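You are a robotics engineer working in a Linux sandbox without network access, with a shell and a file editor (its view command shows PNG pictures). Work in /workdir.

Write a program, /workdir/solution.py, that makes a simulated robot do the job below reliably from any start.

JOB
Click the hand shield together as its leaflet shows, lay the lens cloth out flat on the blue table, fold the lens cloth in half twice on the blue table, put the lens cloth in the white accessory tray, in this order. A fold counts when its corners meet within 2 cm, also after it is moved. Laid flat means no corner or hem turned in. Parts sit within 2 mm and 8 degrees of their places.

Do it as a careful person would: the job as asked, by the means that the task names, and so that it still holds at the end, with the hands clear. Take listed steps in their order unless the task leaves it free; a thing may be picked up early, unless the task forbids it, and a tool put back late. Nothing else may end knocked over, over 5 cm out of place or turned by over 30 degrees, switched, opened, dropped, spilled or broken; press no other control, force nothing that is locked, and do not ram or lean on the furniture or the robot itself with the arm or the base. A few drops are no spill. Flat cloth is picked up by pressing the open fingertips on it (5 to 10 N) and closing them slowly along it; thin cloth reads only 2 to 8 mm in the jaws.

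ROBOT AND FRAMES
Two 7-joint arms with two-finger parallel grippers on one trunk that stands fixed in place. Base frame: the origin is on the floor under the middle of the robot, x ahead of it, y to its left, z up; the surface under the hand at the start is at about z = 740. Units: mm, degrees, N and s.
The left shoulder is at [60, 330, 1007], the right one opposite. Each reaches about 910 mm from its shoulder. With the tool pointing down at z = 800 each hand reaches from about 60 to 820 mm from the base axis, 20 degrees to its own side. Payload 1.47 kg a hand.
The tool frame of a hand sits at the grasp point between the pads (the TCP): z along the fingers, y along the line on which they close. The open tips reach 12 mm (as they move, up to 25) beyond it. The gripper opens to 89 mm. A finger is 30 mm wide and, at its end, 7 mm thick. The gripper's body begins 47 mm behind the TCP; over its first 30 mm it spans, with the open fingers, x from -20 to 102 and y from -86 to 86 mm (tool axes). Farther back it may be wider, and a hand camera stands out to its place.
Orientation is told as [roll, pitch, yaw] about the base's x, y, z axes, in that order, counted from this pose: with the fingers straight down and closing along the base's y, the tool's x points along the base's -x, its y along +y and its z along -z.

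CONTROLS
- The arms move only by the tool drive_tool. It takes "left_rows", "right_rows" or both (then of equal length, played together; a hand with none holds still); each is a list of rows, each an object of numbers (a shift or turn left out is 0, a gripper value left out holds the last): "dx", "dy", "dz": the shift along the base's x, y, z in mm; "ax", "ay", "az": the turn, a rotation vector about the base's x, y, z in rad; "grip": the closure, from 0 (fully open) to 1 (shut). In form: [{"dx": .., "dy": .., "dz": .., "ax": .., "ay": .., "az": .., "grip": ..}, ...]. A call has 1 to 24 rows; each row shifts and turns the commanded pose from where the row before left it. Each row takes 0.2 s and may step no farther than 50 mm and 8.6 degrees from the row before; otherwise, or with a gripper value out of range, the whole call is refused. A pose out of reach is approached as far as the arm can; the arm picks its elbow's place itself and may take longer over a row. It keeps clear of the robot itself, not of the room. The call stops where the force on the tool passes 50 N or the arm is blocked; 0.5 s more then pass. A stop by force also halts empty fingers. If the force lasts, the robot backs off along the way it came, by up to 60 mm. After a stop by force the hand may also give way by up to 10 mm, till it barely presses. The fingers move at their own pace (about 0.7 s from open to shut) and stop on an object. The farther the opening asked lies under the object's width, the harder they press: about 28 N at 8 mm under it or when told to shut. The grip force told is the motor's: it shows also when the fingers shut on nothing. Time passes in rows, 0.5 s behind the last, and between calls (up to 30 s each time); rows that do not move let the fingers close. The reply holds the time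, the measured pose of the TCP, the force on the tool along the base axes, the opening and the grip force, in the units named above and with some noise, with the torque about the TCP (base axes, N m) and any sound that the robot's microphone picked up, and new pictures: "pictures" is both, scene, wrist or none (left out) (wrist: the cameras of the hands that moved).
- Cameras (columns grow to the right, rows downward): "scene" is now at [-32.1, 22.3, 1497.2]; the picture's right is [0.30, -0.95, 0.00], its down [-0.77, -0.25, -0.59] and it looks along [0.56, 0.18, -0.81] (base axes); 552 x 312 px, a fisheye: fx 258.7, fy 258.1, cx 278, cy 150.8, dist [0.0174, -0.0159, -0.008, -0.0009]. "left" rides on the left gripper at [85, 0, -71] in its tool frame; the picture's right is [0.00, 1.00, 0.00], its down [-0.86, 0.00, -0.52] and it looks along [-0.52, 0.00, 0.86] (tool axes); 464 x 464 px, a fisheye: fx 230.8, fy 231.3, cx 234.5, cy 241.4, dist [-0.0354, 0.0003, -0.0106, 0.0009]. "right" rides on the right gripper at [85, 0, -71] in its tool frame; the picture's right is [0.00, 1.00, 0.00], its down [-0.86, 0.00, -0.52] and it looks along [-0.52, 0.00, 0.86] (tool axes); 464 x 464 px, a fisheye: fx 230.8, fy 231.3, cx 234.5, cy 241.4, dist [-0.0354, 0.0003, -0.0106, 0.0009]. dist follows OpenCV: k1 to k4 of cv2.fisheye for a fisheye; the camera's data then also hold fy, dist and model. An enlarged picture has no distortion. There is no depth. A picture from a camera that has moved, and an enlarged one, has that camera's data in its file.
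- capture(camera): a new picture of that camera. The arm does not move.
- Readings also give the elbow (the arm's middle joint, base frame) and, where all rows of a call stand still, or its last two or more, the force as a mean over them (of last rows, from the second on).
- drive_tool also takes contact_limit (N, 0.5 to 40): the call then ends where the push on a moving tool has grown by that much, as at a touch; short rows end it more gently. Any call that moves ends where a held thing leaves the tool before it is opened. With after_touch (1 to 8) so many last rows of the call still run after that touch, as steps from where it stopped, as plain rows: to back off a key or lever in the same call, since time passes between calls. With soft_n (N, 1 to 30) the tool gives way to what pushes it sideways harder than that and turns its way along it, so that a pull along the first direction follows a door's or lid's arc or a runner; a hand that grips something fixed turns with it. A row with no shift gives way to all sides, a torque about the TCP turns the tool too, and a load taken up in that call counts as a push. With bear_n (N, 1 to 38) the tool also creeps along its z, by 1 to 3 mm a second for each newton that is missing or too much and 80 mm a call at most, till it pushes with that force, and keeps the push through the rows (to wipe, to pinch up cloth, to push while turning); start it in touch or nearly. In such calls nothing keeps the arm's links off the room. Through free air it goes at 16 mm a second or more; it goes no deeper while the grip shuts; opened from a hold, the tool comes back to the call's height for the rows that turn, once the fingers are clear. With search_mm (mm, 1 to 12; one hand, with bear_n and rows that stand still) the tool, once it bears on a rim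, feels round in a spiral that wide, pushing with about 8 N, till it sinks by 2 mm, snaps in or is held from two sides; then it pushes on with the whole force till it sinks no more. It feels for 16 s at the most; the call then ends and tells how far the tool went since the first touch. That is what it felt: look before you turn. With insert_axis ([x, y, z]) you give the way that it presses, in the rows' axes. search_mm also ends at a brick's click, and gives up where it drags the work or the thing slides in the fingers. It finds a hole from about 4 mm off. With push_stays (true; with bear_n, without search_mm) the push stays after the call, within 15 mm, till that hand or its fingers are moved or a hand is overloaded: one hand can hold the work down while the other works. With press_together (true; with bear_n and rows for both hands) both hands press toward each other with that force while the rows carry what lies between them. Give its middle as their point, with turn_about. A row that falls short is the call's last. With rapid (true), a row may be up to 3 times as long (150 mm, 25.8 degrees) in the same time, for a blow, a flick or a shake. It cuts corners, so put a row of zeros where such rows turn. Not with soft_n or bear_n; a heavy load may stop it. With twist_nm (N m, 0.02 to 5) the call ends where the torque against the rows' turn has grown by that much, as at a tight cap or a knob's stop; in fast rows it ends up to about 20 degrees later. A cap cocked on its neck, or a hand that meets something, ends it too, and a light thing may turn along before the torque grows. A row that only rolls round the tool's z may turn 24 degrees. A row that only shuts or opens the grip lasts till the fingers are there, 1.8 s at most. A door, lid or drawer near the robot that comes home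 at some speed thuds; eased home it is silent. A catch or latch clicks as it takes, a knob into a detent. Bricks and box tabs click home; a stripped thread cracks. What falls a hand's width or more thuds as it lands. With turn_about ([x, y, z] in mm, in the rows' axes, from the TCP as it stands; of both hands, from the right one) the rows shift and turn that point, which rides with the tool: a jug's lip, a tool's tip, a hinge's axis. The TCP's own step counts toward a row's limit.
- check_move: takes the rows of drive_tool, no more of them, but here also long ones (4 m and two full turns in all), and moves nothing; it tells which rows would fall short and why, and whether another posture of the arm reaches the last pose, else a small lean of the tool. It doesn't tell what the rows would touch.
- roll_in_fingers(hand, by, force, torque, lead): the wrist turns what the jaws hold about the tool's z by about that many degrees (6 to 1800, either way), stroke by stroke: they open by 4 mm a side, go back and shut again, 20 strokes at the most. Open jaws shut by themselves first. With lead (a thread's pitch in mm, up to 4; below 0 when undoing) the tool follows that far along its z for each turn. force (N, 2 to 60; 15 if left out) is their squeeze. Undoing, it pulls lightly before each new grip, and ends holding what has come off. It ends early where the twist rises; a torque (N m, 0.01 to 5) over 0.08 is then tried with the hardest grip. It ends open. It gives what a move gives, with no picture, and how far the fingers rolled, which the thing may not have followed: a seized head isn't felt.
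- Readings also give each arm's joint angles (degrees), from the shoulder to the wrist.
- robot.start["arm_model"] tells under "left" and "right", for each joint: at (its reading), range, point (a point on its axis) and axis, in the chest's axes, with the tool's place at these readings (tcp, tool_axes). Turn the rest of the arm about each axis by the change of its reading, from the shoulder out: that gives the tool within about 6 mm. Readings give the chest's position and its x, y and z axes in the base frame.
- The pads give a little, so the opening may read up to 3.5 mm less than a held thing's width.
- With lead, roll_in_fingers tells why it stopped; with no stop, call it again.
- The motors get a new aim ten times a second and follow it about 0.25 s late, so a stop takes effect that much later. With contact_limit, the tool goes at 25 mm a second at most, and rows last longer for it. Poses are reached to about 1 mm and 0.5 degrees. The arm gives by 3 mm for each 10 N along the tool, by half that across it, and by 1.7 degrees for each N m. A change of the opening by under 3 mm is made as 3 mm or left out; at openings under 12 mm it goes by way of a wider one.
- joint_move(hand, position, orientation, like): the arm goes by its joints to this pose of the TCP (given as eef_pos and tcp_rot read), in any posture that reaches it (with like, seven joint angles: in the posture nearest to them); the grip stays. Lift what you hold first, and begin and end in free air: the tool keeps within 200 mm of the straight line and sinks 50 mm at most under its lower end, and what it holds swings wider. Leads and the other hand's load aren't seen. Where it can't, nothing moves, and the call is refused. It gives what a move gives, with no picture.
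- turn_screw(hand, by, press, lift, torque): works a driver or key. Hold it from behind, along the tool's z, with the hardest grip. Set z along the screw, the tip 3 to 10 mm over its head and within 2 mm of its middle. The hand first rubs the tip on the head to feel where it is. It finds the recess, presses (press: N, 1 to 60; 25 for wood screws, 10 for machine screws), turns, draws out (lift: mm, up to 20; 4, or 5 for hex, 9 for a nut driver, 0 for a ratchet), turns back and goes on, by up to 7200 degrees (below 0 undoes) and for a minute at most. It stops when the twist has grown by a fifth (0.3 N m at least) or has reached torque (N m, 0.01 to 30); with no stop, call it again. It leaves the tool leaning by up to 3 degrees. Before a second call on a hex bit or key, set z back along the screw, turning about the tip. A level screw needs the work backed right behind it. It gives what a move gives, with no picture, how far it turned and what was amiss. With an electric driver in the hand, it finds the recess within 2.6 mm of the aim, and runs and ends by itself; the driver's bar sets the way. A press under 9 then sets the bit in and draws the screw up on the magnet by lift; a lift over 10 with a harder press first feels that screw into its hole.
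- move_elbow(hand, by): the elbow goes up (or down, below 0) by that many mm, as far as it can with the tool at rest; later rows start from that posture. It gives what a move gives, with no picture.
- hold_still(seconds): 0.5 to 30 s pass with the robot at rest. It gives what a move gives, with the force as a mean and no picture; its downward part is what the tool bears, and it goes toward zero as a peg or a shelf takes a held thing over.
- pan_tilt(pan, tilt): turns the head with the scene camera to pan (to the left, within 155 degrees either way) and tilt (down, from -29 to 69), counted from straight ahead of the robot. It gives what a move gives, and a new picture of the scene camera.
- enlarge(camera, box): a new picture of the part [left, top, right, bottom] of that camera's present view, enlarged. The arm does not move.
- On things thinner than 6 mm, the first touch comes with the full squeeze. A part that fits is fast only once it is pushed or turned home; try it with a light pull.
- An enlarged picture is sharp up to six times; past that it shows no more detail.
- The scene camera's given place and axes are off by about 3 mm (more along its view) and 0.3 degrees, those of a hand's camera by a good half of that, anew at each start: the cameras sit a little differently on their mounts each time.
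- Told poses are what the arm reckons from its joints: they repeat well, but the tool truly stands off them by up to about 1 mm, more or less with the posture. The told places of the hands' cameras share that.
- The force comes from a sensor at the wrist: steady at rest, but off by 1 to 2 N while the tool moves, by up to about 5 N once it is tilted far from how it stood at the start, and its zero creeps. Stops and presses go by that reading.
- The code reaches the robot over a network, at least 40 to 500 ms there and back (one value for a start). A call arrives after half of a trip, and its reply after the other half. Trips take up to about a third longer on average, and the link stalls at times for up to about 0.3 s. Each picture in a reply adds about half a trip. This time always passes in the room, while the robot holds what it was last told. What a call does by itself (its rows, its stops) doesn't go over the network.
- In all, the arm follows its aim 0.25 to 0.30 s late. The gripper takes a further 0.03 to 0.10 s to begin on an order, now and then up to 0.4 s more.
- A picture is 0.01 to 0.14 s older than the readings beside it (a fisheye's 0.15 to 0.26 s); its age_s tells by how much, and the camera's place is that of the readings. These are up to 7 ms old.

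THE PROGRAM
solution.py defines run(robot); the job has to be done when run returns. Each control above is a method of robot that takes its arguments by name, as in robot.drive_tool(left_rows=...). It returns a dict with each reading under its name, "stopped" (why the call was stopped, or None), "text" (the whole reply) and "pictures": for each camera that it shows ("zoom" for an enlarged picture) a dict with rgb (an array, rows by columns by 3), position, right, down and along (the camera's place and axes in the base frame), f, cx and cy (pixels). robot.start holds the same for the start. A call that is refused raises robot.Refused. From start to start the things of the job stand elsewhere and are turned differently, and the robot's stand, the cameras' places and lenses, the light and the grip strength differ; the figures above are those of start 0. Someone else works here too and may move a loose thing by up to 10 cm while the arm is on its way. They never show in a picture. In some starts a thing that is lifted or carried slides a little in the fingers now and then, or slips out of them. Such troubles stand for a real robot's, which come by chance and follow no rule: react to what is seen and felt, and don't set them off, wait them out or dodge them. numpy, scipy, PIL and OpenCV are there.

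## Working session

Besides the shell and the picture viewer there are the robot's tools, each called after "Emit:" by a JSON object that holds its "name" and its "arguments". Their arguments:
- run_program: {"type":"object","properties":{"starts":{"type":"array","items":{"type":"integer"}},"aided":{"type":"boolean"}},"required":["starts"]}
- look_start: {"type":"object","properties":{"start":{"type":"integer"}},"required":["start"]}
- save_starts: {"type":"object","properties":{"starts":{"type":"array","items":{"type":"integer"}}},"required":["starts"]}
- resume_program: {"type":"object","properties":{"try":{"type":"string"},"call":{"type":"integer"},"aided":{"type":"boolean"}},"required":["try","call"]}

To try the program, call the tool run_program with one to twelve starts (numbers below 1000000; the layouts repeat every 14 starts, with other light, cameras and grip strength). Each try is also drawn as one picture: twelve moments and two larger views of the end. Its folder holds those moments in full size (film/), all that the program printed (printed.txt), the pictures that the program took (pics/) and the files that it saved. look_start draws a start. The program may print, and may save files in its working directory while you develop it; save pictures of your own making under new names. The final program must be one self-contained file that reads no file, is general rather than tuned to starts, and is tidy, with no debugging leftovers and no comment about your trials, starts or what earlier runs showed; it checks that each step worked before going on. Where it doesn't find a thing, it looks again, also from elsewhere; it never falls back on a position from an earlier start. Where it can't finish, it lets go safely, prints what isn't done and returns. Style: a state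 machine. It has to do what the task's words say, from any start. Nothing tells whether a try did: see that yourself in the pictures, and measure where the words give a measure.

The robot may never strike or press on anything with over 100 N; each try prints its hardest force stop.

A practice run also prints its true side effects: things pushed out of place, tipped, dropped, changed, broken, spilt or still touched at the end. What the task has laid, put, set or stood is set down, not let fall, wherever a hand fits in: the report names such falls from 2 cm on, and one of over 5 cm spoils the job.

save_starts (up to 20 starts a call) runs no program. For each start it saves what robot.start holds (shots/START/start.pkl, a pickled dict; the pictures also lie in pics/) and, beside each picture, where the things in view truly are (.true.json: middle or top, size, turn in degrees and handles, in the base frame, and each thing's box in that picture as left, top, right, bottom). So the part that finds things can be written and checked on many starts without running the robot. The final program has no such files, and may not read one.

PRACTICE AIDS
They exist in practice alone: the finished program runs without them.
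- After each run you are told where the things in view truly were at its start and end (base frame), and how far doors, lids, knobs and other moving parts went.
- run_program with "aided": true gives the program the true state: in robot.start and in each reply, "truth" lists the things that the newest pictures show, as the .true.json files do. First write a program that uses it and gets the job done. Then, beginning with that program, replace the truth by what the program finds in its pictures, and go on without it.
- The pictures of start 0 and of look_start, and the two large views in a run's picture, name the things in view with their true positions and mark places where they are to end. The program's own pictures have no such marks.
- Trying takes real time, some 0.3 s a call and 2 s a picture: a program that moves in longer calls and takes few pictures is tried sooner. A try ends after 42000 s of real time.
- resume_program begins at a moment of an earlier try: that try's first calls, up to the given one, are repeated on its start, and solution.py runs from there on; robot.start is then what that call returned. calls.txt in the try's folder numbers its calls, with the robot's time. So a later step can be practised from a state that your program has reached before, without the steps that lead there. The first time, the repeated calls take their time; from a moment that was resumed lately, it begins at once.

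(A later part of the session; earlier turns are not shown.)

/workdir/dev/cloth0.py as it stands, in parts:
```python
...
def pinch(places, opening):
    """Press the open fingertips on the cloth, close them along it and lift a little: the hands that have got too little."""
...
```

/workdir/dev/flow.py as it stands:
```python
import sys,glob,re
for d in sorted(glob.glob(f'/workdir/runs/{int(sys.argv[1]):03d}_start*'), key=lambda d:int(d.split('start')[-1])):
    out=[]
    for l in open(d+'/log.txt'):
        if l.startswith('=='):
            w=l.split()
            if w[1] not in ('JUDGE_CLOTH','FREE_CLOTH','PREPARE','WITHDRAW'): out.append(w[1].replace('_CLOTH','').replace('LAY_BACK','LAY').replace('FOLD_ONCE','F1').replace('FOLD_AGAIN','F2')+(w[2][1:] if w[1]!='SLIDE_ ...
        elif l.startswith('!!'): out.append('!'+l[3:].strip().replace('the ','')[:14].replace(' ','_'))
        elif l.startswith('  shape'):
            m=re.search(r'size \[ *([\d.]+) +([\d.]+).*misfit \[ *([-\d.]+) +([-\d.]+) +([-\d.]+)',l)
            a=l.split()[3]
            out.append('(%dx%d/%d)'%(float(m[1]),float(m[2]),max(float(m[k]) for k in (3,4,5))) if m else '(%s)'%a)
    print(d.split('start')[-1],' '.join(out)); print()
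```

```bash
cd /workdir/dev && python3 flow.py 040 | cut -c1-420; cat v35.py; python3 v35.py 040 | cut -c1-200 | head -70
```

```text
124 MAKE_ROOM15 (113x174/46) SPREAD39 (0.25) !cloth_is_still (0.25) SPREAD109 !more_than_one_ (221x125/59) SPREAD177 !more_than_one_ (129x226/43) SPREAD244 !no_corner_trai (193x149/40) SPREAD282 (0.36) (138x247/63) SPREAD391 (0.54) (166x290/78) SPREAD500 (151x236/57) RETURN_TRAY598

125 MAKE_ROOM17 (0.16) SPREAD46 !fingers_have_n (0.16) SPREAD62 (198x234/55) (254x289/24) LAY178 (205x294/13) SLIDE (297x292/4) F1248 (296x147/4) F2297 !stopped_in_row (295x144/6) SPREAD318 (124x232/23) !cloth_is_still (123x262/23) SPREAD395 (0.43) (255x293/10) SLIDE (256x291/10) LAY511 (197x292/17) SLIDE (297x291/4) F1583 (298x148/8) F2635 (283x149/4) (280x149/7) (172x197/41) RETURN_TRAY795

126 MAKE_ROOM12 (118x182/42) SPREAD34 !no_corner_trai (228x105/36) SPREAD75 (227x222/69) (252x293/14) SLIDE (253x293/13) LAY172 (217x268/25) SLIDE (299x292/7) F1226 (297x158/6) F2270 (285x160/15) (263x163/15) (168x184/28) (167x184/27) SPREAD395 !fingers_have_n (163x183/30) SPREAD412 (164x271/60) (263x202/61) SPREAD502 (220x219/43) (224x256/77) SPREAD592 (0.46) RETURN_TRAY674

127 MAKE_ROOM15 (114x190/26) SPREAD40 (0.45) (293x285/22) SLIDE (291x294/9) F1145 (306x147/8) F2194 (299x148/9) (275x149/16) (173x167/35) (173x167/35) SPREAD327 (170x236/39) !cloth_is_still (171x247/45) SPREAD390 !fingers_have_n (171x244/45) SPREAD407 !more_than_one_ (249x160/30) SPREAD466 !stopped_in_row (250x159/30) SPREAD481 (0.49) (268x293/17) SLIDE (267x291/18) LAY588 RETURN_TRAY630

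128 MAKE_ROOM11 (100x197/39) SPREAD34 !stopped_in_row (85x270/35) SPREAD48 !more_than_one_ (228x126/40) SPREAD100 !no_corner_trai (238x155/37) SPREAD129 (100x202/43) !cloth_is_still (106x217/44) SPREAD188 (187x212/54) (240x262/22) LAY275 (206x258/10) SLIDE (296x257/6) TURN317 (249x286/11) SLIDE (264x286/10) LAY370 (197x289/20) SLIDE (296x289/22) LAY430 !stopped_in_row !stopped_in_row (131x117/23) SPREAD464 (188x210/8

129 MAKE_ROOM11 (0.27) SPREAD33 (0.50) (252x294/14) SLIDE (255x291/13) LAY138 (212x294/14) SLIDE (295x294/6) F1194 (300x148/5) F2237 (283x153/17) !stopped_in_row (290x151/17) SPREAD300 (0.37) (268x295/5) SLIDE (267x294/5) LAY397 (214x293/5) SLIDE (296x292/7) F1453 (298x149/5) F2497 (295x150/10) (287x152/13) (148x205/49) RETURN_TRAY638

130 MAKE_ROOM16 (84x188/21) SPREAD42 !no_corner_trai (160x137/52) SPREAD78 (0.47) (254x291/13) LAY182 (219x292/9) SLIDE (298x291/6) F1228 (296x148/7) F2278 (273x147/7) (281x148/12) (150x153/10) (150x153/10) SPREAD425 (189x205/46) (239x241/19) LAY525 (219x170/68) SPREAD564 (163x205/74) RETURN_TRAY658

131 MAKE_ROOM16 !tray_is_not_in MAKE_ROOM31 !tray_is_not_in MAKE_ROOM41 !tray_is_not_in RETURN_TRAY50

132 MAKE_ROOM14 (0.15) SPREAD37 !no_corner_trai (274x86/13) SPREAD78 (205x154/66) (281x260/22) SLIDE (282x259/25) LAY183 (226x292/9) SLIDE (297x291/5) F1234 (299x148/6) F2278 (273x148/6) (269x147/9) (164x148/23) (164x147/23) SPREAD410 (120x250/61) (290x278/33) SLIDE (293x287/33) LAY519 (210x292/22) SLIDE (297x290/24) LAY581 RETURN_TRAY623

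133 MAKE_ROOM13 (109x166/60) SPREAD36 (153x196/57) (248x193/40) SPREAD125 (0.43) (241x283/16) SLIDE (241x286/16) LAY253 (217x293/7) SLIDE (297x293/6) F1300 (297x149/7) F2346 (289x152/15) (284x149/16) (154x165/18) (154x165/18) SPREAD484 !no_corner_trai (155x124/29) SPREAD514 (109x179/29) !cloth_is_still (105x190/37) SPREAD582 !no_corner_trai RETURN_TRAY629

134 MAKE_ROOM20 (90x218/27) SPREAD48 (0.42) (145x255/62) SPREAD171 (0.46) (253x293/13) LAY291 (203x295/6) SLIDE (298x291/5) F1365 (298x148/6) F2421 (290x148/18) (282x148/20) !cloth_has_slip RETURN_TRAY590

135 MAKE_ROOM12 (93x201/33) SPREAD32 !no_corner_trai (219x132/53) SPREAD77 (142x235/63) !cloth_is_still (141x238/62) SPREAD144 (98x254/65) !cloth_is_still (114x286/66) SPREAD208 !stopped_in_row (110x285/61) SPREAD218 (0.36) (246x295/32) LAY307 (224x295/13) SLIDE (298x295/13) LAY353 !stopped_in_row (139x127/20) SPREAD390 (136x205/41) !cloth_is_still (137x220/43) SPREAD448 !no_corner_trai (213x180/57) SPREAD491 (102x24

import glob,re,sys,numpy as np
def K(l):
    m=re.search(r'cloth (\[\[.*?\]\])',l); return np.array(eval(m[1])) if m else None
for d in sorted(sum([glob.glob('/workdir/runs/%s_start*'%r) for r in sys.argv[1:]],[])):
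    L=[l.rstrip() for l in open(d+'/log.txt') if not l.startswith('t')]
    idx=[i for i,l in enumerate(L) if l.startswith('== SPREAD')]
    for n,i in enumerate(idx):
        j=next((k for k in range(i+1,len(L)) if L[k].startswith('==') and 'JUDGE' not in L[k] and 'FREE' not in L[k]),len(L)-1)
        out=[]; last=next((K(l) for l in L[i::-1] if K(l) is not None),None)
        for l in L[i:j]:
            if K(l) is not None: last=K(l)
            m=re.match(r'  pinch (\d+) (\w)\[ *(-?\d+) +(-?\d+)\]=([\d.]+)',l)
            if m:
                p=np.array([int(m[3]),int(m[4])]); dd=np.sort(np.linalg.norm(last[:,:2]-p,axis=1))[:2]
                out.append('%s %4.1f (%3d,%3d)'%(m[2],float(m[5]),*dd))
            if l.startswith('  stretch'): out.append('span '+l.split()[1])
            if l.startswith('!!'): out.append(l[:28])
        print(d[-3:],n,'OK ' if L[j].split()[1][:3] in('LAY','SLI','FOL','TUR') else '-- ',' | '.join(out))
124 0 --  l  7.5 ( 31, 37) | r  2.1 ( 31, 86) | !! the cloth is still double
124 1 --  l  2.1 ( 84, 87) | r  3.9 ( 44, 67) | !! more than one corner trai
124 2 --  l  2.1 ( 33, 73) | r  3.9 ( 61, 89) | !! more than one corner trai
124 3 --  l  2.9 ( 41, 51) | !! no corner trails within r
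124 4 --  l  2.1 ( 18,118) | r  2.1 ( 41,140) | l  5.2 ( 25, 37) | span 214
124 5 --  l  2.1 ( 34,188) | r  2.3 ( 42,109) | l  2.1 (  9, 40) | span 231
124 6 --  l  9.1 ( 35,186) | r  2.1 ( 29,119) | l  2.1 ( 40, 74) | span 256
125 0 --  l  0.0 ( 16, 46) | !! the fingers have not caug
125 1 OK  l  2.4 ( 15, 99) | r  1.6 ( 35,106) | l  0.0 ( 34,126) | l  2.0 ( 45,120) | span 242
125 2 --  l  2.4 (131,137) | r  2.4 ( 20, 32) | !! the cloth is still double
125 3 OK  l  2.0 ( 14, 17) | r  2.0 ( 30, 97) | l  2.0 ( 37,152) | span 262
126 0 --  l  2.2 ( 38, 40) | !! no corner trails within r
126 1 OK  l  1.9 ( 26,100) | r  2.2 ( 31, 41) | l  1.5 ( 46,119) | span 223
126 2 --  l  0.0 (137,156) | !! the fingers have not caug
126 3 --  l  1.9 (125,148) | r  0.0 ( 30, 97) | r  2.2 ( 33,113) | l  1.9 ( 55, 94) | span 186
126 4 --  l  1.5 ( 26,127) | r  2.2 ( 36, 84) | l  1.5 ( 66,132) | span 262
126 5 --  l  1.9 ( 96, 98) | r  1.9 ( 31,103) | l  1.9 ( 45, 67) | span 192
127 0 OK  l  1.9 ( 16, 82) | r  2.6 ( 30,143) | l  1.6 ( 26, 36) | span 225
127 1 --  l  1.9 ( 15, 16) | r  1.9 ( 31, 67) | !! the cloth is still double
127 2 --  l  0.0 ( 22,229) | !! the fingers have not caug
127 3 --  l  2.9 ( 77, 80) | r  2.9 ( 25, 33) | !! more than one corner trai
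127 4 --  !! stopped in row 1 (left ha
127 5 OK  l  2.6 ( 62, 67) | r  1.9 ( 32, 64) | l  1.6 ( 37, 48) | span 251
128 0 --  !! stopped in row 1 (left ha
128 1 --  l  2.0 (  8,152) | r  3.2 ( 24, 29) | !! more than one corner trai
128 2 --  l  2.3 ( 25, 33) | !! no corner trails within r
128 3 --  l  1.6 ( 65, 83) | r  2.0 ( 29, 72) | !! the cloth is still double
128 4 OK  l  2.0 ( 17, 21) | r  2.0 ( 58, 76) | l  2.0 ( 35,100) | span 242
128 5 --  l  6.8 ( 34, 51) | r  2.0 ( 30, 86) | l  2.3 ( 35, 38) | span 200
128 6 --  l  0.0 ( 18,155) | !! the fingers have not caug
128 7 --  l  2.3 ( 15,180) | r  2.9 ( 18,149) | !! more than one corner trai
129 0 OK  l  2.3 ( 38,101) | r  2.1 ( 30,113) | l  1.7 ( 26, 33) | span 262
129 1 OK  l  2.1 ( 11, 15) | r  2.1 ( 30,141) | l  2.1 ( 33, 38) | span 253
130 0 --  l  2.9 ( 31, 46) | !! no corner trails within r
130 1 OK  l  1.9 ( 53, 82) | r  2.4 ( 30,116) | l  2.9 ( 42, 44) | span 239
130 2 OK  l  2.9 (  4, 12) | r  1.9 ( 31, 39) | l  1.9 ( 38,148) | span 249
130 3 --  l  3.1 ( 26,149) | r  1.6 ( 31, 69) | l  1.6 ( 37, 41) | span 241
132 0 --  l  3.5 ( 30, 31) | !! no corner trails within r
132 1 OK  l  1.6 ( 58, 75) | r  1.9 ( 36, 55) | l  1.6 ( 37,123) | span 212
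132 2 OK  l  2.4 (100,133) | r  1.6 ( 31, 41) | l  1.6 ( 56, 77) | span 194
133 0 --  l  2.7 ( 24, 26) | r  1.5 ( 38, 95) | l  2.4 ( 47, 84) | span 174
133 1 OK  l  2.1 ( 12,137) | r  0.0 ( 33,183) | r  0.0 ( 34,176) | r  2.4 ( 33,165) | l  2.1 ( 26, 38) | span 262
133 2 --  l  2.1 (180,189) | !! no corner trails within r
133 3 --  l  2.7 (164,165) | r  2.4 ( 57, 62) | !! the cloth is still double
133 4 --  l  2.7 (129,136) | !! no corner trails within r
134 0 --  l  2.7 ( 33,103) | r  2.3 ( 71, 90) | l  0.0 ( 24, 35) | l  3.1 ( 35, 45) | span 191
134 1 OK  l  2.0 ( 32,150) | r  2.3 ( 30, 82) | l  2.0 ( 26, 40) | span 242
135 0 --  l  3.2 ( 33,103) | !! no corner trails within r
135 1 --  l  2.4 ( 10, 40) | r  1.6 ( 43, 52) | !! the cloth is still double
135 2 --  l  2.0 ( 14, 99) | r  2.4 ( 30,113) | !! the cloth is still double
135 3 --  !! stopped in row 3 (left ha
135 4 OK  l  2.4 (  2,210) | r  2.0 ( 30,131) | l  1.6 (  8, 36) | span 240
135 5 --  l  3.2 ( 12, 79) | r  2.0 ( 31, 62) | !! the cloth is still double
135 6 --  l  2.0 (  7, 63) | !! no corner trails within r
135 7 --  l  2.8 ( 12,153) | r  2.0 ( 32,106) | !! the cloth is still double
135 8 --  l  2.8 ( 36, 97) | r  2.4 ( 36,124) | l  1.6 ( 33,151) | span 222
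```

```bash
cd /workdir/runs && for d in 03[1-9]_start* 040_start*; do grep -H -n "left the tool" $d/log.txt | cut -c1-60 | while read l; do f=$(echo $l | cut -d: -f1); n=$(echo $l | cut -d: -f2); st=$(head -n $n $f | grep '^==' | tail -1); echo "$d $st :: $(sed -n ${n}p $f | sed 's/ J\[[^]]*\]//g; s/ T\[[^]]*\]//g' | cut -c1-230)"; done; done
```

```text
031_start67 == LINE_UP :: t37.7 r [653.8,5.9,798.3] [-5.2,0.0,-90.0] F[-0.3,0.2,1.2] w44.4/0.1 stopped in row 6 (right hand): the held thing left the tool; the comma 
031_start67 == LINE_UP :: !! stopped in row 6 (right hand): the held thing left the tool; the commanded pose is now the measured one
031_start67 == LINE_UP :: t59.0 r [611.0,-187.9,821.6] [-0.1,0.0,-90.1] F[0.0,-0.1,-0.1] w43.9/0.0 stopped in row 2 (right hand): the held thing left the tool; the comma 
031_start67 == LINE_UP :: !! stopped in row 2 (right hand): the held thing left the tool; the commanded pose is now the measured one
031_start68 == LINE_UP :: t58.2 r [649.6,55.5,819.0] [-0.2,0.6,-90.0] F[-0.1,0.0,-0.4] w44.4/0.2 stopped in row 5 (right hand): the held thing left the tool; the comma 
031_start68 == LINE_UP :: !! stopped in row 5 (right hand): the held thing left the tool; the commanded pose is now the measured one
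032_start68 == LINE_UP :: t86.8 r [546.3,49.6,821.2] [-0.2,-0.4,-90.2] F[0.1,-0.1,-0.1] w46.5/0.1 stopped in row 5 (right hand): the held thing left the tool; the comma 
032_start68 == LINE_UP :: !! stopped in row 5 (right hand): the held thing left the tool; the commanded pose is now the measured one
032_start68 == LINE_UP :: t140.1 r [547.2,59.7,820.9] [0.0,-0.1,-90.1] F[-0.2,-0.4,-0.2] w45.8/0.0 stopped in row 5 (right hand): the held thing left the tool; the comma 
032_start68 == LINE_UP :: !! stopped in row 5 (right hand): the held thing left the tool; the commanded pose is now the measured one
032_start81 == LINE_UP :: t401.4 r [433.8,40.2,844.2] [1.3,1.4,-89.4] F[0.0,0.6,0.2] w16.0/0.0 stopped in row 2 (right hand): the held thing left the tool; the comma 
032_start81 == LINE_UP :: !! stopped in row 2 (right hand): the held thing left the tool; the commanded pose is now the measured one
035_start2  :: t210.7 l [587.3,458.1,856.1] [-40.8,5.8,-173.4] F[0.3,-0.5,-0.3] w2.5/5.4 r [337.3,421.4,856.0] [-40.9,5.7,-173.4] F[0.1,-0.9,0.5] w0.0/22.2 stopped in row 9 (right hand): the held thing left the tool; the comma 
038_start100 == LAY_BACK t344 :: t360.5 l [449.9,624.2,775.3] [0.1,12.0,134.9] F[-0.1,0.0,0.1] w0.0/0.0 r [420.2,372.3,775.4] [0.0,23.9,-114.2] F[0.0,-0.2,0.7] w1.9/27.5 stopped in row 2 (left hand): the held thing left the tool; the comman 
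039_start113 == LAY_BACK t424 :: t446.4 l [604.8,471.9,1080.2] [0.1,-0.1,135.3] F[-0.3,-1.0,0.1] w1.9/6.2 r [598.4,205.4,1076.3] [1.4,30.6,-122.8] F[0.0,-0.8,-0.5] w0.0/23.3 stopped in row 3 (right hand): the held thing left the tool; the comma 
039_start113 == LAY_BACK t424 :: !! stopped in row 3 (right hand): the held thing left the tool; the commanded pose is now the measured one
039_start116 == LAY_BACK t261 :: t277.1 l [414.8,466.9,774.8] [-0.3,11.9,135.3] F[-0.6,0.5,-0.1] w0.0/22.4 r [433.1,226.4,774.2] [-0.1,19.9,-122.8] F[1.1,0.0,0.3] w2.0/28.1 stopped in row 2 (left hand): the held thing left the tool; the comman 
039_start117 == TURN_CLOTH t299 :: t315.6 l [662.6,218.5,772.4] [-0.1,12.2,134.9] F[0.1,-0.4,-0.4] w2.0/27.3 r [408.0,229.8,773.9] [-0.3,20.5,-133.4] F[0.0,-0.6,-0.5] w0.0/22.6 stopped in row 2 (right hand): the held thing left the tool; the comma 
039_start120 == JUDGE_CLOTH t198 :: t220.6 l [538.3,486.4,775.4] [0.4,-0.2,-91.1] F[-0.1,0.5,-0.2] w65.3/0.0 r [534.6,198.0,782.6] [-0.3,30.1,-90.8] F[0.6,0.5,0.5] w65.6/0.1 stopped in row 1 (left hand): the held thing left the tool; the comman 
039_start120 == LAY_BACK t428 :: t444.3 l [427.1,458.6,815.0] [-0.2,11.8,134.8] F[-0.5,0.0,-0.1] w0.0/0.2 r [429.0,217.7,815.3] [0.0,19.6,-123.0] F[0.1,0.0,0.2] w1.9/10.2 stopped in row 1 (left hand): the held thing left the tool; the comman 
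039_start120 == LAY_BACK t428 :: !! stopped in row 1 (left hand): the held thing left the tool; the commanded pose is now the measured one
039_start123 == LAY_BACK t130 :: t144.0 l [471.8,378.9,774.1] [-0.2,12.1,135.4] F[0.2,-0.1,0.1] w0.0/22.5 r [461.2,168.0,774.6] [-0.6,20.0,-126.6] F[0.2,0.0,0.0] w2.9/3.9 stopped in row 2 (left hand): the held thing left the tool; the comman 
040_start125 == SPREAD_CLOTH t46 :: t56.0 l [520.6,190.6,772.4] [0.1,-8.5,-90.6] F[-0.5,0.8,1.1] w0.0/21.1 stopped in row 1 (left hand): the held thing left the tool; the comman 
040_start125 == FOLD_AGAIN t297 :: t313.7 l [420.3,321.7,791.3] [0.4,0.0,-172.2] F[0.0,-0.4,-0.6] w22.4/0.1 r [379.2,-57.9,1014.9] [0.2,0.0,-135.3] F[0.2,-0.2,0.2] w26.0/0.1 stopped in row 1 (left hand): the held thing left the tool; the comman 
040_start125 == FOLD_AGAIN t297 :: !! stopped in row 1 (left hand): the held thing left the tool; the commanded pose is now the measured one
040_start128 == LAY_BACK t370 :: t385.9 l [365.3,615.2,775.7] [-0.1,11.8,134.7] F[-0.1,-0.4,0.0] w2.0/27.9 r [377.1,365.2,774.0] [-0.1,19.8,-114.4] F[-0.8,-0.5,-0.5] w0.0/22.6 stopped in row 2 (right hand): the held thing left the tool; the comma 
040_start128 == LAY_BACK t430 :: t450.9 l [553.8,600.7,1079.6] [-0.1,0.0,134.8] F[-0.5,-0.5,-0.3] w2.0/28.0 r [544.8,352.0,1071.2] [7.0,50.6,-111.0] F[-2.2,0.0,-1.3] w0.0/0.0 stopped in row 8 (right hand): the held thing left the tool; the comma 
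040_start128 == LAY_BACK t430 :: !! stopped in row 8 (right hand): the held thing left the tool; the commanded pose is now the measured one
040_start128 == FREE_CLOTH t451 :: t451.4 l [553.8,600.5,1079.6] [-0.1,0.0,134.8] F[-0.5,-0.4,-0.3] w2.0/28.0 r [545.0,351.8,1071.1] [7.0,50.6,-111.0] F[-2.2,0.0,-1.2] w0.0/0.1 stopped in row 1 (right hand): the held thing left the tool; the comma 
040_start128 == FREE_CLOTH t451 :: !! stopped in row 1 (right hand): the held thing left the tool; the commanded pose is now the measured one
040_start129 == FOLD_AGAIN t237 :: t296.0 l [393.7,476.9,790.8] [-0.2,0.3,-172.1] F[0.3,-0.3,0.2] w22.9/0.1 r [330.5,94.1,1012.7] [-0.2,-0.3,-134.7] F[0.3,0.5,0.1] w50.0/0.0 stopped in row 1 (left hand): the held thing left the tool; the comman 
040_start129 == FOLD_AGAIN t237 :: !! stopped in row 1 (left hand): the held thing left the tool; the commanded pose is now the measured one
040_start132 == LAY_BACK t519 :: t535.0 l [386.1,617.3,774.9] [-0.1,11.6,135.2] F[0.2,0.1,-0.2] w0.0/22.9 r [365.9,368.6,773.8] [0.3,20.1,-114.1] F[-0.2,0.1,0.0] w2.7/2.4 stopped in row 2 (left hand): the held thing left the tool; the comman 
040_start135 == LAY_BACK t353 :: t374.7 l [554.0,620.4,1080.5] [0.1,0.1,135.2] F[-0.1,-0.5,-0.5] w2.4/27.9 r [545.9,353.4,1071.7] [7.0,50.5,-110.8] F[3.4,2.8,-1.4] w0.8/0.1 stopped in row 2 (right hand): the held thing left the tool; the comma 
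040_start135 == LAY_BACK t353 :: !! stopped in row 2 (right hand): the held thing left the tool; the commanded pose is now the measured one
```

```bash
cd /workdir/runs && grep -n "" 040_start128/log.txt | sed -n '/== LAY_BACK t430/,/FREE_CLOTH/p' | sed 's/ J\[[^]]*\]//g; s/ T\[[^]]*\]//g' | cut -c1-260; echo; grep -n "" 040_start135/log.txt | sed -n '/== LAY_BACK t353/,/FREE_CLOTH/p' | sed 's/ J\[[^]]*\]//g; s/ T\[[^]]*\]//g' | cut -c1-260; ls 040_start135 | grep -v '^p_' 
```

```text
327:== LAY_BACK t430
328:t432.9 l [367.1,625.0,861.0] [0.0,12.0,135.3] F[-0.4,-0.3,0.2] w40.9/0.0 r [353.6,389.5,864.3] [0.1,20.9,-113.9] F[-1.1,-0.4,-0.7] w40.9/0.0  
329:t434.5 r [353.7,389.3,863.2] [0.1,20.9,-113.9] F[-1.2,-0.4,-0.6] w40.9/0.1  
330:  pic 039_take_corners cloth [[272,40,1],[314,316,15],[24,330,1],[13,48,3]] top 15 open 0.96 pairs 279 282 | 290 259 all 403
331:t435.4  
332:  pic 040_take_corners cloth [[272,40,1],[314,316,15],[24,330,1],[13,48,3]] top 15 open 0.96 pairs 279 282 | 290 259 all 403
333:t437.6 l [367.6,624.8,769.9] [-0.1,12.0,135.3] F[-0.4,-0.4,0.2] w40.9/0.0 r [358.5,378.0,771.4] [0.1,20.1,-113.9] F[-1.1,-0.4,-0.7] w40.9/0.0  
334:t438.8 l [368.2,625.8,767.6] [0.0,11.9,135.3] F[-1.3,-2.4,9.4] w41.2/1.8 r [359.4,380.0,768.6] [-0.1,20.5,-113.9] F[-2.1,-2.0,7.0] w41.2/0.6  
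335:t444.6 l [368.5,626.6,768.2] [-0.2,11.7,135.2] F[-0.8,-1.5,9.9] w2.0/27.7 r [361.3,380.1,769.1] [0.1,20.6,-113.9] F[0.2,-0.8,6.6] w1.6/3.5  
336:t445.7 l [367.7,624.7,775.2] [0.1,11.8,135.2] F[-0.2,-0.4,0.1] w2.0/28.5 r [358.3,378.6,772.5] [-0.1,19.9,-113.9] F[-0.9,-0.3,-0.9] w1.3/3.2  
337:  pinch 41 r[43 65]=1.3 l[ 52 301]=2.0
338:t447.4 l [367.3,624.8,815.2] [0.1,11.8,135.2] F[-0.3,-0.4,0.1] w2.0/27.6 r [358.2,378.0,811.2] [0.0,19.9,-113.9] F[-1.1,-0.4,-0.6] w1.3/3.2  
339:t450.9 l [553.8,600.7,1079.6] [-0.1,0.0,134.8] F[-0.5,-0.5,-0.3] w2.0/28.0 r [544.8,352.0,1071.2] [7.0,50.6,-111.0] F[-2.2,0.0,-1.3] w0.0/0.0 stopped in row 8 (right hand): the held thing left the tool; the comma 
340:!! stopped in row 8 (right hand): the held thing left the tool; the commanded pose is now the measured one
341:== FREE_CLOTH t451

276:== LAY_BACK t353
277:t356.7 l [365.4,629.7,861.6] [0.1,11.9,135.1] F[-0.1,-0.4,0.1] w40.4/0.1 r [357.9,386.5,864.1] [0.2,20.5,-114.0] F[1.2,1.0,-0.7] w41.2/0.0  
278:t358.4 r [358.1,386.4,864.2] [0.2,20.5,-114.1] F[1.4,0.9,-0.6] w41.2/0.1  
279:  pic 040_take_corners cloth [[309,34,1],[21,41,4],[21,332,1],[308,324,1]] top 11 open 0.99 pairs 288 287 | 291 290 all 414
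280:t360.2 l [364.9,630.6,861.7] [0.1,11.9,135.1] F[-0.1,-0.4,0.1] w40.4/0.0 r [358.2,386.4,863.0] [0.2,20.5,-114.1] F[1.4,1.2,-0.6] w41.2/0.1  
281:  pic 041_take_corners cloth [[309,34,1],[21,41,4],[21,332,1],[308,324,1]] top 11 open 0.99 pairs 288 287 | 291 290 all 414
282:t361.6 l [365.3,628.2,769.6] [0.2,11.9,135.1] F[0.0,0.0,0.0] w40.4/0.1 r [363.8,376.7,772.3] [0.1,19.7,-114.1] F[1.4,1.4,-0.2] w41.2/0.0  
283:t362.9 l [365.6,628.6,767.5] [0.0,11.7,135.1] F[-1.4,-1.9,11.0] w41.2/1.7 r [364.8,377.6,768.3] [0.2,20.0,-114.1] F[0.6,0.6,6.5] w41.6/0.7  
284:t368.7 l [366.8,628.4,768.1] [-0.4,11.6,134.9] F[0.0,-2.3,10.0] w2.4/27.9 r [364.9,378.8,769.3] [0.1,20.0,-114.1] F[0.8,3.3,6.1] w2.0/3.8  
285:t369.8 l [364.9,627.3,774.5] [0.0,11.7,135.0] F[-0.3,-1.9,-0.1] w2.4/28.2 r [364.0,376.5,773.1] [0.1,19.6,-114.0] F[1.0,2.5,-0.8] w2.0/3.9  
286:  pinch 41 r[49 61]=2.0 l[ 49 302]=2.4
287:t370.6 l [365.1,626.7,814.7] [0.1,11.8,135.1] F[0.2,-2.2,0.1] w2.4/28.0 r [363.9,376.0,811.8] [0.2,19.5,-114.0] F[1.3,2.2,-2.2] w2.0/2.9  
288:t373.8 l [555.0,606.6,1080.6] [0.1,0.2,135.1] F[-0.2,-2.5,-0.2] w2.4/27.9 r [546.0,353.9,1071.4] [7.0,50.5,-110.8] F[3.6,4.2,-1.5] w2.0/3.2  
289:t374.7 l [554.0,620.4,1080.5] [0.1,0.1,135.2] F[-0.1,-0.5,-0.5] w2.4/27.9 r [545.9,353.4,1071.7] [7.0,50.5,-110.8] F[3.4,2.8,-1.4] w0.8/0.1 stopped in row 2 (right hand): the held thing left the tool; the comma 
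290:!! stopped in row 2 (right hand): the held thing left the tool; the commanded pose is now the measured one
291:== FREE_CLOTH t375
calls.txt
film
film.png
log.txt
pics
printed.txt
solution.py
```

```bash
cd /workdir/runs && python3 - <<'E'
import json,glob,re,numpy as np
for d in sorted(glob.glob('040_start*')):
    try: T=[json.loads(l) for l in open(d+'/pinch.jsonl')]
    except: continue
    for p in T:
        K0=np.array(p['K0']); K3=np.array(p['K3']); w=np.radians(p['way']); line=np.array([np.cos(w),np.sin(w)])
        near=(K0[0]-K0[2])[:2]@line; far=(K0[1]-K0[3])[:2]@line
        a,b=np.array(p['a']),np.array(p['b'])
        if p['cells']==15 or p['method']=='sim': print(d[-3:],p['cells'],p['method'],'width %.0f bare %.1f  top-low near %.0f far %.0f'%(np.linalg.norm(b-a),p['bare'],near,far),'w',p['w3'],'g',p['g3'],'low far z %.0f top far z %.0f'%(K3[3][2]-740,K3[1][2]-740))
E
grep -h "fold1 top" 040_start*/log.txt | cut -c1-120; cat ../dev/v33.py
```

```text
125 15 sim width 146 bare 0.0  top-low near -0 far 2 w [2.4, 2.0] g [5.2, 27.8] low far z 1 top far z 7
126 15 tent width 157 bare 0.0  top-low near 26 far 30 w [1.9, 2.2] g [3.3, 4.0] low far z 2 top far z 1
127 15 sim width 145 bare 2.0  top-low near 11 far 2 w [1.6, 2.6] g [27.1, 4.7] low far z 10 top far z 5
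127 9 sim width 148 bare 0.0  top-low near 9 far 10 w [3.5, 1.6] g [7.8, 28.0] low far z 10 top far z 1
129 15 cross width 147 bare 2.0  top-low near 1 far -0 w [2.7, 2.3] g [9.4, 6.0] low far z 1 top far z 8
129 15 tent width 148 bare 2.0  top-low near 1 far 3 w [1.7, 2.3] g [28.4, 4.0] low far z 1 top far z 7
130 15 tent width 147 bare 2.0  top-low near 2 far 6 w [1.9, 3.1] g [6.2, 8.5] low far z 10 top far z 2
130 12 sim width 143 bare 0.0  top-low near -13 far 15 w [2.4, 2.9] g [7.0, 27.4] low far z 10 top far z 1
132 15 sim width 148 bare 2.0  top-low near 3 far 2 w [1.9, 1.9] g [27.6, 28.1] low far z 1 top far z 8
133 15 tent width 147 bare 0.0  top-low near 3 far 5 w [1.5, 6.0] g [27.6, 17.0] low far z 1 top far z 1
134 15 tent width 148 bare 0.0  top-low near -3 far 5 w [1.6, 10.5] g [28.0, 26.5] low far z 1 top far z 1
  fold1 top-low near [1. 3. 0.] far [-3. 17.  7.] halved True
  fold1 top-low near [2. 0. 6.] far [3. 2. 5.] halved True
  fold1 top-low near [ 2. 26.  0.] far [-5. 30.  0.] halved True
  fold1 top-low near [ 8. 12.  1.] far [13.  4. -3.] halved True
  fold1 top-low near [5. 2. 0.] far [1. 0. 6.] halved True
  fold1 top-low near [ 5.  2. -1.] far [1. 3. 6.] halved True
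  fold1 top-low near [-1.  2.  0.] far [-4.  6.  0.] halved True
  fold1 top-low near [6. 4. 6.] far [4. 3. 6.] halved True
  fold1 top-low near [-2.  3.  3.] far [-4.  5.  0.] halved True
  fold1 top-low near [ 6. -2.  9.] far [0. 5. 0.] halved True
import sys,glob,re,json
from pv import *
ims=[]
for d in sorted(glob.glob('/workdir/runs/040_*')):
    last=None
    for l in open(d+'/log.txt'):
        m=re.match(r'  pic (\d+)_trials',l)
        if m: last=m.group(1)
        if l.startswith('  trial'):
            pic=load('040:%s:%s'%(d.split('start')[-1],last))[0]
            h,w=pic['rgb'].shape[:2]
            im=cv2.resize(pic['rgb'][int(.4*h):int(.95*h),int(.15*w):int(.95*w)],(384,264),interpolation=cv2.INTER_AREA)
            cv2.putText(im,d[-3:]+l.rstrip()[7:],(3,14),0,0.5,(0,0,0),1); ims.append(im)
tile(ims,5)
```

```bash
cd /workdir/runs && for d in 040_start{125,126,127,129,130,132,133,134}; do echo $d; grep -v '^t[0-9]' $d/log.txt | awk '/^  pic .*survey/{last=$0} /^== FOLD_ONCE/{print last; p=1} p&&/pinch|ct hang|fold1 top/{print} /fold1 top/{p=0}' | sed 's/  pic [0-9]*_survey//; s/ pairs.*//' | cut -c1-120; done
```

```text
040_start125
 cloth [[20,331,10],[313,329,4],[307,32,5],[13,43,1]] top 10 open 0.99
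  pinch 40 r[162  64]=2.0 l[166 308]=2.0
  ct hang cloth [[-20,368,-59],[-6,362,-41],[-4,73,-59],[-10,72,-62]] top 82 open 0.15
  fold1 top-low near [1. 3. 0.] far [-3. 17.  7.] halved True
 cloth [[314,39,5],[19,33,3],[14,323,8],[307,330,2]] top 8 open 0.98
  pinch 40 r[164  60]=2.4 l[160 303]=2.4
  ct hang cloth [[-4,67,-60],[-13,67,-59],[-19,364,-58],[-6,360,-58]] top 84 open 0.16
  fold1 top-low near [2. 0. 6.] far [3. 2. 5.] halved True
040_start126
 cloth [[289,334,1],[306,40,1],[13,33,1],[-3,317,1]] top 6 open 0.99
  pinch 40 r[169  58]=1.9 l[155 305]=2.2
  ct hang cloth [[-24,362,-40],[-18,68,-40],[-14,71,-67],[-26,361,-72]] top 82 open 0.20
  fold1 top-low near [ 2. 26.  0.] far [-5. 30.  0.] halved True
040_start127
 cloth [[27,322,1],[23,28,1],[299,23,9],[314,305,1]] top 14 open 0.96
  pinch 40 r[171  52]=1.9 l[175 298]=1.9
  ct hang cloth [[-16,362,-57],[-18,67,-61],[-13,63,-51],[-18,350,-52]] top 82 open 0.15
  fold1 top-low near [ 8. 12.  1.] far [13.  4. -3.] halved True
040_start129
 cloth [[21,331,8],[315,330,6],[307,36,2],[14,45,1]] top 10 open 0.99
  pinch 40 r[164  62]=2.3 l[170 309]=2.1
  ct hang cloth [[-21,364,-56],[-8,364,-57],[-13,71,-58],[-22,74,-60]] top 84 open 0.18
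  fold1 top-low near [5. 2. 0.] far [1. 0. 6.] halved True
 cloth [[10,323,6],[304,329,10],[309,39,1],[17,37,1]] top 10 open 0.97
  pinch 40 r[166  58]=2.1 l[161 305]=2.3
  ct hang cloth [[-21,365,-58],[-8,363,-56],[-12,71,-57],[-14,73,-57]] top 84 open 0.18
  fold1 top-low near [ 5.  2. -1.] far [1. 3. 6.] halved True
040_start130
 cloth [[296,330,1],[317,39,1],[22,22,1],[4,308,1]] top 9 open 0.99
  pinch 40 r[169  55]=1.9 l[154 298]=2.4
  ct hang cloth [[-15,360,-57],[-11,69,-60],[-13,66,-62],[-16,359,-60]] top 82 open 0.16
  fold1 top-low near [-1.  2.  0.] far [-4.  6.  0.] halved True
040_start132
 cloth [[312,34,6],[301,328,3],[8,316,7],[19,26,1]] top 7 open 0.98
  pinch 40 r[168  56]=1.9 l[158 301]=1.9
  ct hang cloth [[-11,64,-58],[-7,358,-57],[-27,361,-59],[-19,68,-59]] top 82 open 0.17
  fold1 top-low near [6. 4. 6.] far [4. 3. 6.] halved True
040_start133
 cloth [[13,318,1],[309,332,1],[312,40,4],[21,32,3]] top 8 open 0.98
  pinch 40 r[167  61]=2.1 l[163 306]=2.4
  ct hang cloth [[-6,356,-62],[-4,360,-57],[-5,69,-59],[-10,66,-61]] top 82 open 0.15
  fold1 top-low near [-2.  3.  3.] far [-4.  5.  0.] halved True
040_start134
 cloth [[7,311,1],[25,28,7],[316,38,1],[300,329,10]] top 12 open 0.98
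  pinch 40 r[168  58]=2.3 l[156 301]=2.0
  ct hang cloth [[-12,363,-60],[-17,72,-57],[-5,67,-61],[-5,360,-56]] top 83 open 0.16
  fold1 top-low near [ 6. -2.  9.] far [0. 5. 0.] halved True
```

```bash
cd /workdir/runs && grep -v '^t[0-9]' 040_start126/log.txt | sed -n '/== LAY_BACK t172/,/fold1 top/p' | cut -c1-200 | sed 's/ pairs.*//'; grep -h '^zone' 040_start{126,130,132}/log.txt; grep -v '^t[0-9]' 040_start125/log.txt | sed -n '/== FOLD_ONCE t248/,/fold1 top/p' | cut -c1-200| sed 's/ pairs.*//'
```

```text
== LAY_BACK t172
  pic 020_take_corners cloth [[206,312,8],[228,30,2],[15,36,1],[27,328,1]] top 17 open 0.84
  pic 021_take_corners cloth [[206,312,8],[228,30,2],[15,36,1],[27,328,1]] top 17 open 0.84
  pinch 41 r[42 57]=1.9 l[ 54 296]=0.0
  pic 022_take_corners cloth [[195,315,9],[214,31,2],[29,32,9],[15,324,1]] top 18 open 0.76
  pinch 48 l[ 52 285]=2.2
  stretch 231 225
== JUDGE_CLOTH t214
  pic 023_survey cloth [[136,338,1],[202,55,1],[-14,36,-67],[-22,320,-88]] top 31 open 0.68
  shape t216 area 0.64 rect [[-5,35],[-26,303],[190,320],[211,53]] size [217. 268.   5.] misfit [25. 13. 22.]
== SLIDE_CLOTH t216
  rub [172. 181.] [115. -14.] -5
== JUDGE_CLOTH t224
  pic 024_survey cloth [[289,334,1],[306,40,1],[13,33,1],[-3,317,1]] top 6 open 0.99
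  shape t226 area 0.97 rect [[23,27],[8,319],[306,334],[321,42]] size [299. 292.   3.] misfit [7. 4. 3.]
== FOLD_ONCE t226
  pinch 40 r[169  58]=1.9 l[155 305]=2.2
  ct hang cloth [[-24,362,-40],[-18,68,-40],[-14,71,-67],[-26,361,-72]] top 82 open 0.20
  pic 025_survey cloth [[288,194,1],[-7,159,1],[-5,185,1],[283,224,1]] top 14 open 0.54
  shape t263 area 0.53 rect [[19,32],[-1,189],[294,227],[314,70]] size [297. 158.   7.] misfit [6. 2. 6.]
  fold1 top-low near [ 2. 26.  0.] far [-5. 30.  0.] halved True
zone [329.59581325 322.78428156]
zone [369.00609746 172.73112089]
zone [320.91829185 322.65603025]
== FOLD_ONCE t248
  pinch 40 r[162  64]=2.0 l[166 308]=2.0
  ct hang cloth [[-20,368,-59],[-6,362,-41],[-4,73,-59],[-10,72,-62]] top 82 open 0.15
  pic 019_survey cloth [[294,213,8],[297,196,1],[2,174,1],[3,177,1]] top 20 open 0.50
  shape t286 area 0.49 rect [[18,29],[-2,174],[292,214],[312,69]] size [296. 147.   8.] misfit [4. 4. 4.]
  fold1 top-low near [1. 3. 0.] far [-3. 17.  7.] halved True
```

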